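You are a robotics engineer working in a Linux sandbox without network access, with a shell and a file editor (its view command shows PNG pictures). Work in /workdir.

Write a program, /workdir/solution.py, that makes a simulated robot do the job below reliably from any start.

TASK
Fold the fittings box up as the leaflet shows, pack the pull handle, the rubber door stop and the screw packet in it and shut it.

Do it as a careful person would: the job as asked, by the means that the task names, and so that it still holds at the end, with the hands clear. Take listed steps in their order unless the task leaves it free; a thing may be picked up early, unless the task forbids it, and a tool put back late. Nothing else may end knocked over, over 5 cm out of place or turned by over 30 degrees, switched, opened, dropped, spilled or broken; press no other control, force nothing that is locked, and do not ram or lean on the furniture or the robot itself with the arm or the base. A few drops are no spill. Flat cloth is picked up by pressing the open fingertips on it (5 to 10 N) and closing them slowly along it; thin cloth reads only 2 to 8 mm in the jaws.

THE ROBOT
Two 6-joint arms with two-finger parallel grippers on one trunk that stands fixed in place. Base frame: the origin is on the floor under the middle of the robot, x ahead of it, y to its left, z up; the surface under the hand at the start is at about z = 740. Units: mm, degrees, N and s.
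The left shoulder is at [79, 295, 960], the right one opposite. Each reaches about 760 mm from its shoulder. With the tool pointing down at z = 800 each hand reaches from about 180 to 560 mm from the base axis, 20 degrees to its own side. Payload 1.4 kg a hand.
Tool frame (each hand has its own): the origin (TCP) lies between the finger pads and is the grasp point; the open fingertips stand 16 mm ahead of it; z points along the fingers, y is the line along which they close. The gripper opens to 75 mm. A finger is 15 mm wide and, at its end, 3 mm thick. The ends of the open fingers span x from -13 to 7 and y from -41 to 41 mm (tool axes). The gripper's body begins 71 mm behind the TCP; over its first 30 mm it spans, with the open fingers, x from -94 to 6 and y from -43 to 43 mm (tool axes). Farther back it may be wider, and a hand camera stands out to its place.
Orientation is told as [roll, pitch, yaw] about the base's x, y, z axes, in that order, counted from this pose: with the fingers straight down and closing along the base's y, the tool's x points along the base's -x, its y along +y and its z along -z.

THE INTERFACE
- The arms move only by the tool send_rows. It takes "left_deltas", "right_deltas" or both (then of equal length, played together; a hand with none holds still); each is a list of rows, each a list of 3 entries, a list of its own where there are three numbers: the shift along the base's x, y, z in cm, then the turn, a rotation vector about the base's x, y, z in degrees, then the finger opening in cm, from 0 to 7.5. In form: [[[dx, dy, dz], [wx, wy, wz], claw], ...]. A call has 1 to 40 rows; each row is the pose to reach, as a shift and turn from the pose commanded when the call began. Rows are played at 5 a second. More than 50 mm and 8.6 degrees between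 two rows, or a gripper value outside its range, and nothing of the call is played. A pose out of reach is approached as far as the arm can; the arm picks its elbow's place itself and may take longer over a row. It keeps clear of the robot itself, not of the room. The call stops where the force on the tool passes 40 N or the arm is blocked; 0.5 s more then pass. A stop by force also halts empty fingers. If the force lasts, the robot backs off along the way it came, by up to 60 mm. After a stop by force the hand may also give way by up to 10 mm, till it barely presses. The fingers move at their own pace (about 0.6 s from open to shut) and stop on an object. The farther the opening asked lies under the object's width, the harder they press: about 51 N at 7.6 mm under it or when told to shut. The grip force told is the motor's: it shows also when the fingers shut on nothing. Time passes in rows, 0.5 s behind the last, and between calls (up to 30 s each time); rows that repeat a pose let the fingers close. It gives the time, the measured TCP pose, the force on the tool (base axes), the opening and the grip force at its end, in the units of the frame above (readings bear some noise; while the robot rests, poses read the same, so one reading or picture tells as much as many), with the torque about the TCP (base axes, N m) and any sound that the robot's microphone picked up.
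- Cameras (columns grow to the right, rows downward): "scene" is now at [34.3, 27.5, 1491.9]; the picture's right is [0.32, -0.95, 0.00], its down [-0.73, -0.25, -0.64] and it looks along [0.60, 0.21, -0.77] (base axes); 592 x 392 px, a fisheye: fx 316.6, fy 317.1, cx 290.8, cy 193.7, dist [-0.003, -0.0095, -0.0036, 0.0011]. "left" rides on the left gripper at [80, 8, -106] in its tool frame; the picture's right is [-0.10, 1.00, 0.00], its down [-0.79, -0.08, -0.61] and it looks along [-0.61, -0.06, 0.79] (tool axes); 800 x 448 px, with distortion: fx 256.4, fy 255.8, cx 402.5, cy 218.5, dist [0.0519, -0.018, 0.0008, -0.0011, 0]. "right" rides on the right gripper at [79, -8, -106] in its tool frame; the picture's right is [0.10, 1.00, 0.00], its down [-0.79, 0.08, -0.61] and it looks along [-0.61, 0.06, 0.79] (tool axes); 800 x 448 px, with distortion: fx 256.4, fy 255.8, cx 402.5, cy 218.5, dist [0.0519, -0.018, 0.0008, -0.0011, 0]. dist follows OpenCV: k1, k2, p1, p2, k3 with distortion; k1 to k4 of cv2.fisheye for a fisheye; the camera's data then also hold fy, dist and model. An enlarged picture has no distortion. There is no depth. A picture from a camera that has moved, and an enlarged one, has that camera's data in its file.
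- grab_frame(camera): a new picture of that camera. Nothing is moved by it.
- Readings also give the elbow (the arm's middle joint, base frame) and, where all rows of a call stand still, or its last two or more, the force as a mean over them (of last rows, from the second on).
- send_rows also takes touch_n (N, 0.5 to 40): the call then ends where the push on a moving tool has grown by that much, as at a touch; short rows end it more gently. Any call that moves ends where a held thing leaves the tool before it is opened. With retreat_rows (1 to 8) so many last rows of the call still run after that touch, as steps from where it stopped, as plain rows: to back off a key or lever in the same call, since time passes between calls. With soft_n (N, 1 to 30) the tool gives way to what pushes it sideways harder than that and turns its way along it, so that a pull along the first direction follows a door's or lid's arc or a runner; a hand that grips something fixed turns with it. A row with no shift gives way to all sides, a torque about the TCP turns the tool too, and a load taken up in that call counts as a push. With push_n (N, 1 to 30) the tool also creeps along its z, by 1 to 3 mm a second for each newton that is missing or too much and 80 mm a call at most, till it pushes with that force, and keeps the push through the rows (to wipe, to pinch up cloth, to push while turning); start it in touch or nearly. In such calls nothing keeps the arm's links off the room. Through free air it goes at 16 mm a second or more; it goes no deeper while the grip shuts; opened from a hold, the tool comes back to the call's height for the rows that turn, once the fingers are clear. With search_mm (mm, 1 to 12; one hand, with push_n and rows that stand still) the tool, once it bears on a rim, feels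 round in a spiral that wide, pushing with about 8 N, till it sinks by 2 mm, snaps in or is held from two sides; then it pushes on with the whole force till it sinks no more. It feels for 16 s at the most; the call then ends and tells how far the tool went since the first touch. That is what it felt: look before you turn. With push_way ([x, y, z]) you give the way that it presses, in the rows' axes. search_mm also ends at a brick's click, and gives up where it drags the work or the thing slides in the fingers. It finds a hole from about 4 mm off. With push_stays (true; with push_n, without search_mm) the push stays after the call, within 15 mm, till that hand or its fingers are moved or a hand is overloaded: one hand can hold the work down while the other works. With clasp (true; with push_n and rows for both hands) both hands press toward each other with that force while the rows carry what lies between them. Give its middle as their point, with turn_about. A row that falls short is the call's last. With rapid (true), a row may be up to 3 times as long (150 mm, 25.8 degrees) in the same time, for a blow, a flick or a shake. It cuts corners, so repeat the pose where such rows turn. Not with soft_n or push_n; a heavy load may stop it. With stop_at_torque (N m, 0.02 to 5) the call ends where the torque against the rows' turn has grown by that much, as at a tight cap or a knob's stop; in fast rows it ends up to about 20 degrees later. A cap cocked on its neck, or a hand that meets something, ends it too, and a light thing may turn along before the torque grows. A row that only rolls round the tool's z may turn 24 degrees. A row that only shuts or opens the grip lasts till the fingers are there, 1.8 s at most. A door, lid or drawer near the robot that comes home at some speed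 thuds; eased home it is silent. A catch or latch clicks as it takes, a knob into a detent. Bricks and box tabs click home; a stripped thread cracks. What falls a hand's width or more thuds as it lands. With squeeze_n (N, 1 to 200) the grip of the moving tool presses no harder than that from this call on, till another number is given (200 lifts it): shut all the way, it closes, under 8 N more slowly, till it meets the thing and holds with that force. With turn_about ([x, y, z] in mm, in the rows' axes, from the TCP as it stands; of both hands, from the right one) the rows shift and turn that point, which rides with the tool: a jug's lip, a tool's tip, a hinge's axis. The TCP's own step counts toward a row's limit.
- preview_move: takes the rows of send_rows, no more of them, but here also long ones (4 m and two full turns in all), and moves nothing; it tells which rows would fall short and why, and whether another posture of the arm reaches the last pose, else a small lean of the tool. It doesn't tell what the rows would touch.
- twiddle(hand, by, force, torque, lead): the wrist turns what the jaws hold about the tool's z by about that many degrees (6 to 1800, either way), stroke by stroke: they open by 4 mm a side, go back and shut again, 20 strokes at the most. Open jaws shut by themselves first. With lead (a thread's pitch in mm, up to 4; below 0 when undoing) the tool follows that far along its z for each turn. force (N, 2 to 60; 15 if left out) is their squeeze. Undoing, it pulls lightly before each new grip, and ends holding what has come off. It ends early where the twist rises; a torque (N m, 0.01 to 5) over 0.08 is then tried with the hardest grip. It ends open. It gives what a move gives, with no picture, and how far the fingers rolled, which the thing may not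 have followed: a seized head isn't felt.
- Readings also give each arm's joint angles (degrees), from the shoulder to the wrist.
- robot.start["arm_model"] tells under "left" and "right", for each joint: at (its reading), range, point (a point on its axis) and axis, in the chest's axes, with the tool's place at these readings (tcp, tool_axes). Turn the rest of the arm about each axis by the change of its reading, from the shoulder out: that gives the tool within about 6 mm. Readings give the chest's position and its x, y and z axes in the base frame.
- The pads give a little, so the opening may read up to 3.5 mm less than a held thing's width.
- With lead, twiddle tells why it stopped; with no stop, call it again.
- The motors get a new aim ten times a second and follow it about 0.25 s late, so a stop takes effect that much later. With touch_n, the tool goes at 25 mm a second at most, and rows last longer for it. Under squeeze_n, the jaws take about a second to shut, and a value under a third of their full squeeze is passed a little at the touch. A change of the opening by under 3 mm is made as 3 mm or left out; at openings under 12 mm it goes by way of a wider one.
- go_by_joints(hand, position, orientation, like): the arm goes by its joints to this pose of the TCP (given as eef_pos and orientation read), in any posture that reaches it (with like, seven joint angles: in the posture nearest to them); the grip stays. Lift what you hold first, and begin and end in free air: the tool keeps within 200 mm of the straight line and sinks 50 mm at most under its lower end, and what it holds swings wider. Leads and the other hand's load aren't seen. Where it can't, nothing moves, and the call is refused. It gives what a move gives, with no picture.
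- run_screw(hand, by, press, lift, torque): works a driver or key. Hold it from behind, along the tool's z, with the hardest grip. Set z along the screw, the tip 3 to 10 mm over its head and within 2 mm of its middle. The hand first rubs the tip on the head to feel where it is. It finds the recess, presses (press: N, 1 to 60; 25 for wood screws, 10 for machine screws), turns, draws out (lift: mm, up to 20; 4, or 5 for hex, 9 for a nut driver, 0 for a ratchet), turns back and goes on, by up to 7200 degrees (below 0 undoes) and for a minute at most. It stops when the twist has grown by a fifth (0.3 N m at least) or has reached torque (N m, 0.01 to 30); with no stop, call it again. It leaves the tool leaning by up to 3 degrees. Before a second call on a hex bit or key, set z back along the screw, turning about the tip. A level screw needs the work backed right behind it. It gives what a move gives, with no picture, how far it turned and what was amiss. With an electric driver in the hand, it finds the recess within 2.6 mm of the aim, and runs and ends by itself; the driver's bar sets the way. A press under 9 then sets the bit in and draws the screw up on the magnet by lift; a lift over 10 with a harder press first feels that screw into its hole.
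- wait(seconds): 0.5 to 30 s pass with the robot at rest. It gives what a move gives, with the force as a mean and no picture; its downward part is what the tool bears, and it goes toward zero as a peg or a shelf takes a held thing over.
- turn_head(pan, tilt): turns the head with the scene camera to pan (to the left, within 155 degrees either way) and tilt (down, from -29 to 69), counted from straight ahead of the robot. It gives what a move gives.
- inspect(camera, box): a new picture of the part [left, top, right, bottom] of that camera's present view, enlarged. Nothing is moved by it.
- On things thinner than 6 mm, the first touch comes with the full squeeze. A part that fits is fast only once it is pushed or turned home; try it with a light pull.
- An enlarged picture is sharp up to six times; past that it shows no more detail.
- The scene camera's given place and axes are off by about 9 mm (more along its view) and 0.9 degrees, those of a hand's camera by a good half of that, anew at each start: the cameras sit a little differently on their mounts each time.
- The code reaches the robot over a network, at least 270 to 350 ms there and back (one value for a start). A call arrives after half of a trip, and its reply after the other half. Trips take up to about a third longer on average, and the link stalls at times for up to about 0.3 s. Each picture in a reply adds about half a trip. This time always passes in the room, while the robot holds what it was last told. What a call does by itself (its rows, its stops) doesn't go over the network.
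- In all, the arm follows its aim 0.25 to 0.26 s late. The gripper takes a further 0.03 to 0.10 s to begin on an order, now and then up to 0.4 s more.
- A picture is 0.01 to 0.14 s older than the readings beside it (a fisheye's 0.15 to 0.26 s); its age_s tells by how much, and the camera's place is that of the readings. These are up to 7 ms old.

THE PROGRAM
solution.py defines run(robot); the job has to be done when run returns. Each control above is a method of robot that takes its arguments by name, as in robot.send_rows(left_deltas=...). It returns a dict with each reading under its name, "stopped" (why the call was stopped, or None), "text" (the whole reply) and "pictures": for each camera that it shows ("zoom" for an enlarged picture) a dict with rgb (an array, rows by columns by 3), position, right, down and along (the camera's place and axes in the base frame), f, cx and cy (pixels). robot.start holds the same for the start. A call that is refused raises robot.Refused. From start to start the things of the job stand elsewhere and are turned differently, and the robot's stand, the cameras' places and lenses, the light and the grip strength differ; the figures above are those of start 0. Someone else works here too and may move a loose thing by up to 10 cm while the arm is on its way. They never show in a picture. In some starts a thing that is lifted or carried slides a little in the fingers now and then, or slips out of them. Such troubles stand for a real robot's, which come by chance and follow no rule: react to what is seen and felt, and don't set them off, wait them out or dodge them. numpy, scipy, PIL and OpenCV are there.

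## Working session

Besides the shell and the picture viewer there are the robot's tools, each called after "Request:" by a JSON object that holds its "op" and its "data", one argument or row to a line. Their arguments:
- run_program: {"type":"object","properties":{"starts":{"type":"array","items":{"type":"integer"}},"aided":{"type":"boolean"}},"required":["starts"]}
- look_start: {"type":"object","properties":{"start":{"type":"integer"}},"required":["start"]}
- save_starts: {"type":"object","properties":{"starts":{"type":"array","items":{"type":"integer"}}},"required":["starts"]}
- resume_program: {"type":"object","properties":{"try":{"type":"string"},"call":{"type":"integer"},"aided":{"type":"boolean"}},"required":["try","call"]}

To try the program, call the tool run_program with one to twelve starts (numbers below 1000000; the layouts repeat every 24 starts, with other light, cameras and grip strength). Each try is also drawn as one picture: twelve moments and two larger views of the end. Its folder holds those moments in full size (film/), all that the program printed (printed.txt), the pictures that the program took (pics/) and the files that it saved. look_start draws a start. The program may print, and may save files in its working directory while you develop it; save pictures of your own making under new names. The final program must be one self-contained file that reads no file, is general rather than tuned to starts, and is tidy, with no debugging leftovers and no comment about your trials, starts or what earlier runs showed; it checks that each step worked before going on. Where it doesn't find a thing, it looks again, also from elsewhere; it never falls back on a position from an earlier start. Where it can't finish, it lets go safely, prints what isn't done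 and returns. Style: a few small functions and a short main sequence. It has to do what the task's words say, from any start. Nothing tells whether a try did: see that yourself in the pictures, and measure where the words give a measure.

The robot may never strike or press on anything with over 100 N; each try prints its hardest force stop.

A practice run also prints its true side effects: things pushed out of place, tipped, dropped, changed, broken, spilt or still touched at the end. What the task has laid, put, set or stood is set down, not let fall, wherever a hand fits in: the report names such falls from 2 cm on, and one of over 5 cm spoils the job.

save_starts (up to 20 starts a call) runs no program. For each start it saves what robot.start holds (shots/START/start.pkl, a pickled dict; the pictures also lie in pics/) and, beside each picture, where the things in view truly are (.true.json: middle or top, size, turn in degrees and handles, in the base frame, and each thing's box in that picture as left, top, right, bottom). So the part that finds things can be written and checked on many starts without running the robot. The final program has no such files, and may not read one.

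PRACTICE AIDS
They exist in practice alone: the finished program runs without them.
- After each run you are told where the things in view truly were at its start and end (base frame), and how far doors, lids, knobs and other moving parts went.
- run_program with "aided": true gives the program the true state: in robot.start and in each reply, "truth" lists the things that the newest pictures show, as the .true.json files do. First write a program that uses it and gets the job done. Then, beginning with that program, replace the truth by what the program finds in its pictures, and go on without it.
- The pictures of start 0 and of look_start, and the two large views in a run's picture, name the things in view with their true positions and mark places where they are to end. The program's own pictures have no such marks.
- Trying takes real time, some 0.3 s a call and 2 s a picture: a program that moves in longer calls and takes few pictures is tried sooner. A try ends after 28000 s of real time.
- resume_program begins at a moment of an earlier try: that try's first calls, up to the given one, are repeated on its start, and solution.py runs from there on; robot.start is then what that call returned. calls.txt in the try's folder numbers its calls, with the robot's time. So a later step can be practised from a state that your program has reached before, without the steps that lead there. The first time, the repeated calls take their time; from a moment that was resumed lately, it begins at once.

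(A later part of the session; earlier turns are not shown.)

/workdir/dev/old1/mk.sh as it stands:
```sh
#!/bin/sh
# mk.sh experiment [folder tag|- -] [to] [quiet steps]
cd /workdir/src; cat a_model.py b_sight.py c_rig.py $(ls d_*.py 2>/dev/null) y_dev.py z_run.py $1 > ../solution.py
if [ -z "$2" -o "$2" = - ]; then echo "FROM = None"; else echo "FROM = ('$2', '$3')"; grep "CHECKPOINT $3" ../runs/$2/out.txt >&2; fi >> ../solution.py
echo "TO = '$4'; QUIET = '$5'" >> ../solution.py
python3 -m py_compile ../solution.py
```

Request:
{"op": "run_program", "data": {
  "starts": [112,109,102,113,107]
}}

```text
start 112: the program ran to its end; ended at 875 s after 306 calls; force stops 0; side effects: none; picture: runs/081_start112/film.png
truly, at the start (base frame, mm): fittings box middle [404.0, 161.0, 741.0], turned 176.0 degrees; pull handle middle [454.0, 377.0, 750.0], turned 19.0 degrees; fittings box inside top [404.0, 159.0, 743.0], turned 176.0 degrees; rubber door stop middle [410.0, 481.0, 750.0], turned 89.0 degrees; screw packet middle [599.0, -309.0, 750.0], turned -8.0 degrees; fittings box right lid wing middle [275.0, -31.0, 741.0], turned to 0.0 degrees (shut 90.0, open 0.0); fittings box right back ear middle [272.0, 69.0, 741.0], turned to 0.0 degrees (shut 90.0, open 0.0); fittings box right front ear middle [285.0, 271.0, 741.0], turned to -0.0 degrees (shut 90.0, open 0.0); fittings box lid middle [391.0, -36.0, 741.0], turned to 0.0 degrees (shut 90.0, open 0.0); fittings box right side middle [278.0, 169.0, 741.0], turned to 0.0 degrees (shut 90.0, open 0.0); fittings box back wall middle [397.0, 60.0, 741.0], turned to -0.0 degrees (shut 90.0, open 0.0); fittings box front wall middle [411.0, 262.0, 741.0], turned to -0.0 degrees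 (shut 90.0, open 0.0); fittings box wall top middle [413.0, 290.0, 741.0], turned to -0.0 degrees (shut 90.0, open 0.0); fittings box inner wall middle [415.0, 317.0, 741.0], turned to -0.0 degrees (shut 90.0, open 0.0); fittings box lid flap middle [385.0, -127.0, 741.0], turned to 0.0 degrees (shut 90.0, open 0.0); fittings box left lid wing middle [506.0, -47.0, 741.0], turned to 0.0 degrees (shut 90.0, open 0.0)
truly, at the end (base frame, mm): fittings box middle [403.0, 80.0, 741.0], turned -179.0 degrees; rubber door stop middle [337.0, 102.0, 753.0], turned 60.0 degrees; electric cross screwdriver middle [485.0, 573.0, 899.0], turned -86.0 degrees; hanger screw middle [370.0, 553.0, 762.0], turned 0.0 degrees; hanger screw middle [370.0, 578.0, 762.0], turned 0.0 degrees; hanger screw middle [370.0, 603.0, 762.0], turned 0.0 degrees; screw block middle [370.0, 590.0, 750.0], turned -90.0 degrees; hanger screw middle [370.0, 628.0, 762.0], turned 0.0 degrees; electric cross screwdriver shaft middle [485.0, 571.0, 795.0], turned to -0.0 degrees (shut 0.0, open 360.0); tool block middle [486.0, 571.0, 775.0], turned -89.0 degrees; hub cap middle [300.0, 705.0, 745.0], turned 0.0 degrees; hub cap middle [300.0, 760.0, 745.0], turned 0.0 degrees; fittings box wall top middle [402.0, 154.0, 791.0], turned to 87.8 degrees (shut 90.0, open 0.0); fittings box front wall middle [402.0, 157.0, 766.0], turned to 89.4 degrees (shut 90.0, open 0.0); fittings box inner wall middle [402.0, 150.0, 767.0], turned to 91.4 degrees (shut 90.0, open 0.0); fittings box lid flap middle [402.0, 145.0, 764.0], turned to 84.6 degrees (shut 90.0, open 0.0)
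truly, parts that move: fittings box right lid wing turns from 90 (shut) to 0 (open) degrees: 0 at the start, 0 to 172 on the way, 90.3 at the end; fittings box right back ear turns from 90 (shut) to 0 (open) degrees: 0 at the start, -12 to 163.8 on the way, 89.6 at the end; fittings box right front ear turns from 90 (shut) to 0 (open) degrees: -0 at the start, -12.1 to 137.7 on the way, 89.6 at the end; fittings box lid turns from 90 (shut) to 0 (open) degrees: 0 at the start, -0.1 to 95.1 on the way, 95 at the end; fittings box right side turns from 90 (shut) to 0 (open) degrees: 0 at the start, 0 to 140.4 on the way, 89.7 at the end; fittings box back wall turns from 90 (shut) to 0 (open) degrees: -0 at the start, -0.1 to 90.5 on the way, 87.6 at the end; fittings box front wall turns from 90 (shut) to 0 (open) degrees: -0 at the start, -0.1 to 90.5 on the way, 89.4 at the end; fittings box wall top turns from 90 (shut) to 0 (open) degrees: -0 at the start, -0.6 to 97.5 on the way, 87.8 at the end

start 109: the program ran to its end; ended at 919 s after 320 calls; force stops 0; side effects: hg tools power was pushed out of place; picture: runs/081_start109/film.png
truly, at the start (base frame, mm): fittings box middle [411.0, -31.0, 741.0], turned 157.0 degrees; pull handle middle [513.0, 295.0, 750.0], turned 158.0 degrees; fittings box inside top [410.0, -32.0, 743.0], turned 157.0 degrees; rubber door stop middle [498.0, 194.0, 750.0], turned 140.0 degrees; screw packet middle [404.0, -429.0, 750.0], turned 107.0 degrees; fittings box back wall middle [371.0, -124.0, 741.0], turned to -0.0 degrees (shut 90.0, open 0.0); fittings box right back ear middle [255.0, -74.0, 741.0], turned to 0.0 degrees (shut 90.0, open 0.0); fittings box lid middle [333.0, -212.0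, 741.0], turned to 0.0 degrees (shut 90.0, open 0.0); fittings box right lid wing middle [226.0, -170.0, 741.0], turned to 0.0 degrees (shut 90.0, open 0.0); electric cross screwdriver middle [484.0, 420.0, 899.0], turned -90.0 degrees; fittings box right side middle [295.0, 19.0, 741.0], turned to 0.0 degrees (shut 90.0, open 0.0); hanger screw middle [370.0, 453.0, 762.0], turned 0.0 degrees; hanger screw middle [370.0, 478.0, 762.0], turned 0.0 degrees; hanger screw middle [370.0, 428.0, 762.0], turned 0.0 degrees; fittings box lid flap middle [297.0, -296.0, 741.0], turned to 0.0 degrees (shut 90.0, open 0.0); hanger screw middle [370.0, 403.0, 762.0], turned 0.0 degrees
truly, at the end (base frame, mm): fittings box middle [395.0, 92.0, 741.0], turned -178.0 degrees; pull handle middle [391.0, 55.0, 753.0], turned -179.0 degrees; rubber door stop middle [337.0, 108.0, 753.0], turned 171.0 degrees; screw packet middle [414.0, 105.0, 753.0], turned -177.0 degrees; electric cross screwdriver middle [486.0, 419.0, 899.0], turned -46.0 degrees; hanger screw middle [370.0, 478.0, 762.0], turned 0.0 degrees; hanger screw middle [370.0, 453.0, 762.0], turned 0.0 degrees; hanger screw middle [370.0, 428.0, 762.0], turned 0.0 degrees; hanger screw middle [370.0, 403.0, 762.0], turned 0.0 degrees; screw block middle [370.0, 440.0, 750.0], turned -90.0 degrees; way bar (green end pushed in: it drives in; red: o middle [482.0, 417.0, 848.0], slid to 5.0 (shut -5.0, open 5.0); tool block middle [484.0, 421.0, 775.0], turned -91.0 degrees; nylon wheel middle [300.0, 680.0, 745.0], turned -90.0 degrees; nylon wheel middle [300.0, 755.0, 745.0], turned -90.0 degrees; fittings box wall top middle [393.0, 166.0, 791.0], turned to 86.7 degrees (shut 90.0, open 0.0); fittings box front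 wall middle [393.0, 169.0, 766.0], turned to 89.4 degrees (shut 90.0, open 0.0)
truly, parts that move: fittings box back wall turns from 90 (shut) to 0 (open) degrees: -0 at the start, -0.1 to 90.5 on the way, 87.7 at the end; fittings box right back ear turns from 90 (shut) to 0 (open) degrees: 0 at the start, -7.4 to 165.1 on the way, 89.7 at the end; fittings box lid turns from 90 (shut) to 0 (open) degrees: 0 at the start, -0.2 to 95 on the way, 95 at the end; fittings box right lid wing turns from 90 (shut) to 0 (open) degrees: 0 at the start, 0 to 172 on the way, 90.5 at the end; fittings box right side turns from 90 (shut) to 0 (open) degrees: 0 at the start, 0 to 138.8 on the way, 89.7 at the end; fittings box lid flap turns from 90 (shut) to 0 (open) degrees: 0 at the start, 0 to 108.7 on the way, 84.8 at the end; way bar (green end pushed in: it drives in; red: o slides from -5 (shut) to 5 (open) mm: 5 at the start, 5 to 5 on the way, 5 at the end; electric cross screwdriver shaft turns from 0 (shut) to 360 (open) degrees: -0 at the start, -51.9 to -0 on the way, -51.9 at the end

start 102: the program ran to its end; ended at 936 s after 330 calls; force stops 0; side effects: none; picture: runs/081_start102/film.png
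truly, at the start (base frame, mm): fittings box middle [443.0, -149.0, 741.0], turned -4.0 degrees; pull handle middle [544.0, 216.0, 750.0], turned -77.0 degrees; fittings box inside top [443.0, -147.0, 743.0], turned -4.0 degrees; rubber door stop middle [256.0, 159.0, 750.0], turned -69.0 degrees; screw packet middle [472.0, -443.0, 750.0], turned -23.0 degrees; fittings box left front ear middle [310.0, -242.0, 741.0], turned to -0.0 degrees (shut 90.0, open 0.0); fittings box left side middle [317.0, -140.0, 741.0], turned to 0.0 degrees (shut 90.0, open 0.0); fittings box front wall middle [436.0, -250.0, 741.0], turned to -0.0 degrees (shut 90.0, open 0.0); fittings box wall top middle [434.0, -278.0, 741.0], turned to -0.0 degrees (shut 90.0, open 0.0); fittings box inner wall middle [432.0, -305.0, 741.0], turned to -0.0 degrees (shut 90.0, open 0.0); fittings box left lid wing middle [342.0, 59.0, 741.0], turned to 0.0 degrees (shut 90.0, open 0.0); fittings box left back ear middle [325.0, -40.0, 741.0], turned to 0.0 degrees (shut 90.0, open 0.0); fittings box back wall middle [450.0, -48.0, 741.0], turned to -0.0 degrees (shut 90.0, open 0.0); fittings box lid middle [457.0, 48.0, 741.0], turned to 0.0 degrees (shut 90.0, open 0.0); fittings box right front ear middle [562.0, -260.0, 741.0], turned to -0.0 degrees (shut 90.0, open 0.0); fittings box lid flap middle [464.0, 139.0, 741.0], turned to 0.0 degrees (shut 90.0, open 0.0)
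truly, at the end (base frame, mm): fittings box middle [398.0, -90.0, 741.0], turned -1.0 degrees; rubber door stop middle [336.0, -100.0, 753.0], turned -9.0 degrees; electric cross screwdriver middle [488.0, 423.0, 899.0], turned -79.0 degrees; screw block middle [370.0, 440.0, 750.0], turned -90.0 degrees; tool block middle [485.0, 420.0, 775.0], turned -90.0 degrees; nylon wheel middle [300.0, 680.0, 745.0], turned -90.0 degrees; nylon wheel middle [300.0, 755.0, 745.0], turned -90.0 degrees; fittings box wall top middle [397.0, -164.0, 791.0], turned to 85.4 degrees (shut 90.0, open 0.0); fittings box front wall middle [397.0, -167.0, 766.0], turned to 89.4 degrees (shut 90.0, open 0.0); fittings box inner wall middle [397.0, -160.0, 767.0], turned to 93.8 degrees (shut 90.0, open 0.0); fittings box lid flap middle [398.0, -155.0, 764.0], turned to 84.7 degrees (shut 90.0, open 0.0)
truly, parts that move: fittings box left front ear turns from 90 (shut) to 0 (open) degrees: -0 at the start, -6.3 to 138.4 on the way, 89.6 at the end; fittings box left side turns from 90 (shut) to 0 (open) degrees: 0 at the start, 0 to 138.2 on the way, 89.7 at the end; fittings box front wall turns from 90 (shut) to 0 (open) degrees: -0 at the start, -0.1 to 91.6 on the way, 89.4 at the end; fittings box wall top turns from 90 (shut) to 0 (open) degrees: -0 at the start, -0.1 to 87 on the way, 85.4 at the end; fittings box inner wall turns from 90 (shut) to 0 (open) degrees: -0 at the start, -0.1 to 121 on the way, 93.8 at the end; fittings box left lid wing turns from 90 (shut) to 0 (open) degrees: 0 at the start, 0 to 172 on the way, 90.9 at the end; fittings box left back ear turns from 90 (shut) to 0 (open) degrees: 0 at the start, -6.3 to 166.9 on the way, 90.2 at the end; fittings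 box back wall turns from 90 (shut) to 0 (open) degrees: -0 at the start, -0.1 to 90.5 on the way, 88 at the end

start 113: the program ran to its end; ended at 1143 s after 390 calls; force stops 0; side effects: none; picture: runs/081_start113/film.png
truly, at the start (base frame, mm): fittings box middle [441.0, -1.0, 741.0], turned 2.0 degrees; pull handle middle [502.0, 387.0, 750.0], turned -7.0 degrees; fittings box inside top [441.0, 1.0, 743.0], turned 2.0 degrees; rubber door stop middle [602.0, 300.0, 750.0], turned -16.0 degrees; screw packet middle [683.0, -268.0, 750.0], turned 134.0 degrees; fittings box left front ear middle [320.0, -109.0, 741.0], turned to -0.0 degrees (shut 90.0, open 0.0); fittings box left side middle [315.0, -6.0, 741.0], turned to 0.0 degrees (shut 90.0, open 0.0); fittings box front wall middle [445.0, -102.0, 741.0], turned to -0.0 degrees (shut 90.0, open 0.0); fittings box wall top middle [447.0, -130.0, 741.0], turned to -0.0 degrees (shut 90.0, open 0.0); fittings box inner wall middle [448.0, -157.0, 741.0], turned to -0.0 degrees (shut 90.0, open 0.0); hanger screw middle [470.0, 553.0, 762.0], turned 0.0 degrees; hanger screw middle [470.0, 578.0, 762.0], turned 0.0 degrees; hanger screw middle [470.0, 603.0, 762.0], turned 0.0 degrees; hanger screw middle [470.0, 628.0, 762.0], turned 0.0 degrees; screw block middle [470.0, 590.0, 750.0], turned -90.0 degrees; hub cap middle [400.0, 705.0, 745.0], turned 0.0 degrees
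truly, at the end (base frame, mm): fittings box middle [388.0, -96.0, 741.0], turned -2.0 degrees; rubber door stop middle [325.0, -98.0, 753.0], turned -32.0 degrees; screw block middle [470.0, 590.0, 750.0], turned -90.0 degrees; electric cross screwdriver middle [584.0, 570.0, 899.0], turned -90.0 degrees; fittings box wall top middle [386.0, -169.0, 791.0], turned to 87.9 degrees (shut 90.0, open 0.0); tool block middle [585.0, 570.0, 775.0], turned -90.0 degrees; fittings box front wall middle [386.0, -173.0, 766.0], turned to 89.4 degrees (shut 90.0, open 0.0); fittings box inner wall middle [386.0, -165.0, 767.0], turned to 91.2 degrees (shut 90.0, open 0.0); fittings box lid flap middle [386.0, -161.0, 764.0], turned to 84.6 degrees (shut 90.0, open 0.0)
truly, parts that move: fittings box left front ear turns from 90 (shut) to 0 (open) degrees: -0 at the start, -9 to 139.6 on the way, 89.6 at the end; fittings box left side turns from 90 (shut) to 0 (open) degrees: 0 at the start, 0 to 139.5 on the way, 89.7 at the end; fittings box front wall turns from 90 (shut) to 0 (open) degrees: -0 at the start, -0.1 to 91.6 on the way, 89.4 at the end; fittings box wall top turns from 90 (shut) to 0 (open) degrees: -0 at the start, -0.2 to 97.6 on the way, 87.9 at the end; fittings box inner wall turns from 90 (shut) to 0 (open) degrees: -0 at the start, -0 to 105 on the way, 91.2 at the end; fittings box lid flap turns from 90 (shut) to 0 (open) degrees: 0 at the start, 0 to 107.7 on the way, 84.6 at the end; way bar (green end pushed in: it drives in; red: o slides from -5 (shut) to 5 (open) mm: 5 at the start, 5 to 5 on the way, 5 at the end; fittings box left lid wing turns from 90 (shut) to 0 (open) degrees: 0 at the start, 0 to 172 on the way, 90.3 at the end

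start 107: the program ran to its end; ended at 955 s after 327 calls; force stops 0; side effects: none; picture: runs/081_start107/film.png
truly, at the start (base frame, mm): fittings box middle [296.0, 37.0, 741.0], turned 13.0 degrees; pull handle middle [593.0, 356.0, 750.0], turned -10.0 degrees; fittings box inside top [296.0, 38.0, 743.0], turned 13.0 degrees; rubber door stop middle [417.0, 352.0, 750.0], turned -99.0 degrees; screw packet middle [410.0, -292.0, 750.0], turned 19.0 degrees; electric cross screwdriver middle [434.0, 520.0, 899.0], turned -90.0 degrees; fittings box right lid wing middle [363.0, 258.0, 741.0], turned to 0.0 degrees (shut 90.0, open 0.0); way bar (green end pushed in: it drives in; red: o middle [429.0, 520.0, 848.0], slid to 5.0 (shut -5.0, open 5.0); fittings box front wall middle [319.0, -62.0, 741.0], turned to -0.0 degrees (shut 90.0, open 0.0); fittings box lid flap middle [230.0, 318.0, 741.0], turned to 0.0 degrees (shut 90.0, open 0.0); fittings box wall top middle [326.0, -89.0, 741.0], turned to -0.0 degrees (shut 90.0, open 0.0); fittings box left front ear middle [197.0, -92.0, 741.0], turned to -0.0 degrees (shut 90.0, open 0.0); fittings box inner wall middle [332.0, -116.0, 741.0], turned to -0.0 degrees (shut 90.0, open 0.0); fittings box lid middle [251.0, 229.0, 741.0], turned to 0.0 degrees (shut 90.0, open 0.0); hanger screw middle [320.0, 503.0, 762.0], turned 0.0 degrees; electric cross screwdriver shaft middle [435.0, 520.0, 795.0], turned to -0.0 degrees (shut 0.0, open 360.0)
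truly, at the end (base frame, mm): fittings box middle [391.0, -84.0, 741.0], turned 0.0 degrees; rubber door stop middle [326.0, -92.0, 753.0], turned -117.0 degrees; electric cross screwdriver middle [434.0, 520.0, 899.0], turned -90.0 degrees; way bar (green end pushed in: it drives in; red: o middle [429.0, 520.0, 848.0], slid to 5.0 (shut -5.0, open 5.0); hanger screw middle [320.0, 503.0, 762.0], turned 0.0 degrees; hanger screw middle [320.0, 528.0, 762.0], turned 0.0 degrees; hanger screw middle [320.0, 553.0, 762.0], turned 0.0 degrees; screw block middle [320.0, 540.0, 750.0], turned -90.0 degrees; electric cross screwdriver shaft middle [435.0, 520.0, 795.0], turned to -0.0 degrees (shut 0.0, open 360.0); tool block middle [435.0, 520.0, 775.0], turned -90.0 degrees; fittings box wall top middle [391.0, -158.0, 791.0], turned to 88.3 degrees (shut 90.0, open 0.0); fittings box front wall middle [391.0, -161.0, 766.0], turned to 89.4 degrees (shut 90.0, open 0.0); fittings box inner wall middle [391.0, -154.0, 767.0], turned to 90.9 degrees (shut 90.0, open 0.0); fittings box lid flap middle [391.0, -149.0, 764.0], turned to 84.6 degrees (shut 90.0, open 0.0)
truly, parts that move: fittings box right lid wing turns from 90 (shut) to 0 (open) degrees: 0 at the start, 0 to 172 on the way, 92.7 at the end; way bar (green end pushed in: it drives in; red: o slides from -5 (shut) to 5 (open) mm: 5 at the start, 5 to 5 on the way, 5 at the end; fittings box front wall turns from 90 (shut) to 0 (open) degrees: -0 at the start, -0.1 to 91.3 on the way, 89.4 at the end; fittings box lid flap turns from 90 (shut) to 0 (open) degrees: 0 at the start, 0 to 108 on the way, 84.6 at the end; fittings box wall top turns from 90 (shut) to 0 (open) degrees: -0 at the start, -0.1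 to 97.5 on the way, 88.3 at the end; fittings box left front ear turns from 90 (shut) to 0 (open) degrees: -0 at the start, -8.8 to 141 on the way, 89.6 at the end; fittings box inner wall turns from 90 (shut) to 0 (open) degrees: -0 at the start, -0.1 to 104.9 on the way, 90.9 at the end; fittings box lid turns from 90 (shut) to 0 (open) degrees: 0 at the start, -0.1 to 95 on the way, 95 at the end
```

```bash
cd /workdir; ls; ls src; wc -l src/*; cat final.sh mk.sh sum.sh seg.sh ends.py
```

```text
__pycache__
cal.py
coll.py
dev
dry.py
dry2.py
dstep.py
e.py
ed.py
ends.py
final.sh
findtest.py
fit2.py
fitv.py
forces.py
fr.py
last.sh
lay.py
lf.py
lf2.py
m.png
m0.png
m1.png
miss.py
mk.sh
mont.py
mq.py
mv.py
off.py
pics
plan.py
poses.py
q.py
runs
seg.sh
shots
solution.py
src
start0
sum.sh
summ.py
t1.py
t2.py
t3.py
t4.py
t5.py
t6.py
t7.py
t8.py
t9.py
tips.py
v.py
a_model.py
b_sight.py
c_rig.py
d_look.py
e_things.py
f_fold.py
g_shut.py
x_main.py
y_dev.py
z_run.py
  238 src/a_model.py
  348 src/b_sight.py
  208 src/c_rig.py
  158 src/d_look.py
  245 src/e_things.py
  324 src/f_fold.py
   73 src/g_shut.py
   36 src/x_main.py
  138 src/y_dev.py
   13 src/z_run.py
 1781 total
#!/bin/sh
cd /workdir; python3 - <<'P'
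import glob,re
parts=[open(f).read().strip('\n') for f in sorted(glob.glob('src/[a-x]_*.py'))]
s='\n\n\n'.join(parts)+'\n'
s=re.sub(r'^ *peek\(.*\)\n','',s,flags=re.M)
open('solution.py','w').write(s)
P
python3 -m py_compile solution.py; wc -l solution.py; grep -n "peek\|print(\|open(\|truth" solution.py
#!/bin/sh
# [PEEK="steps"|all] [ADOPT=1] [TRIES=n] [EXP=file] mk.sh [folder tag|- -] [to]
cd /workdir/src; cat [a-z]_*.py $EXP > ../solution.py
if [ -z "$1" -o "$1" = - ]; then echo "FROM = None"; else echo "FROM = ('$1', '$2')"; grep "CHECKPOINT $2" ../runs/$1_*/out.txt >&2; fi >> ../solution.py
echo "TO = '$3'; PEEKS = '$PEEK'; ADOPT = ${ADOPT:-0}; TRIES = ${TRIES:-3}" >> ../solution.py
python3 -m py_compile ../solution.py
#!/bin/sh
# sum.sh [run] : compact overview
cd /workdir; MAX=${MAX:-1700} ./last.sh "^(NOTE|FAILED|GAVE|CHECK|PICK|   found|$MORE^CLIP|Trace|.*Error)" 150 $1 | sed -E "s/@ (fold_|clear_|place_|raise_)?([a-z])[a-z]*_?([a-z]?)[a-z]* ([0-9]+) t[0-9]+/\2\3\4/g; s/\['heard: click, click'\]/CLICK/g; s/ \(the readings[^;]*;//g; s/ the commanded pose[^;]*//g; s/NOTE //g; s/PICK //g"
#!/bin/sh
# seg.sh run from to
awk -v a=$2 -v b=$3 '{n=($1=="T"||$1=="NOTE"||$1=="CLIP"||$1=="CLOSE")?$2:$1} n+0>=a&&n+0<=b' /workdir/runs/$1/out.txt | sed -E 's/ err \[.*//; s/ f=0 0 0//' | cut -c1-130; echo
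"""ends.py run... : for each try, the program's own picture after packing and its last one"""
import glob,sys,cv2,numpy as np,json
from PIL import Image
ims=[]
for d in sorted(sum((glob.glob(f'runs/{r}_start*') for r in sys.argv[1:]),[])):
    Z=sorted(glob.glob(d+'/pics/*_zoom.png')); print(d[5:],open(d+'/printed.txt').read()[-300:].strip() or '-',end='; ')
    for f in Z[-2:]:
        im=np.array(Image.open(f).convert('RGB')); c=json.load(open(f[:-3]+'json')); b=im[...,0].astype(int)-im[...,2]
        P=lambda p:(lambda r:np.array([c['cx']+c['f']*r@c['right']/(r@c['along']),c['cy']+c['f']*r@c['down']/(r@c['along'])]))(np.subtract(p,c['position']))
        m=1 if np.dot(np.subtract((393,0,740),c['position']),c['right'])<0 else -1
        x,y=P((400,-85*m,765)); h=int(c['f']*150/850)
        t=cv2.resize(cv2.getRectSubPix(im,(2*h,2*h),(float(x),float(y))),(230,230),interpolation=cv2.INTER_AREA); cv2.putText(t,d.split('start')[1],(3,16),0,.55,(255,255,0),2); ims.append(t)
ims+=[ims[0]*0]*(-len(ims)%6)
Image.fromarray(np.vstack([np.hstack(ims[k:k+6]) for k in range(0,len(ims),6)])).save('m.png')
```

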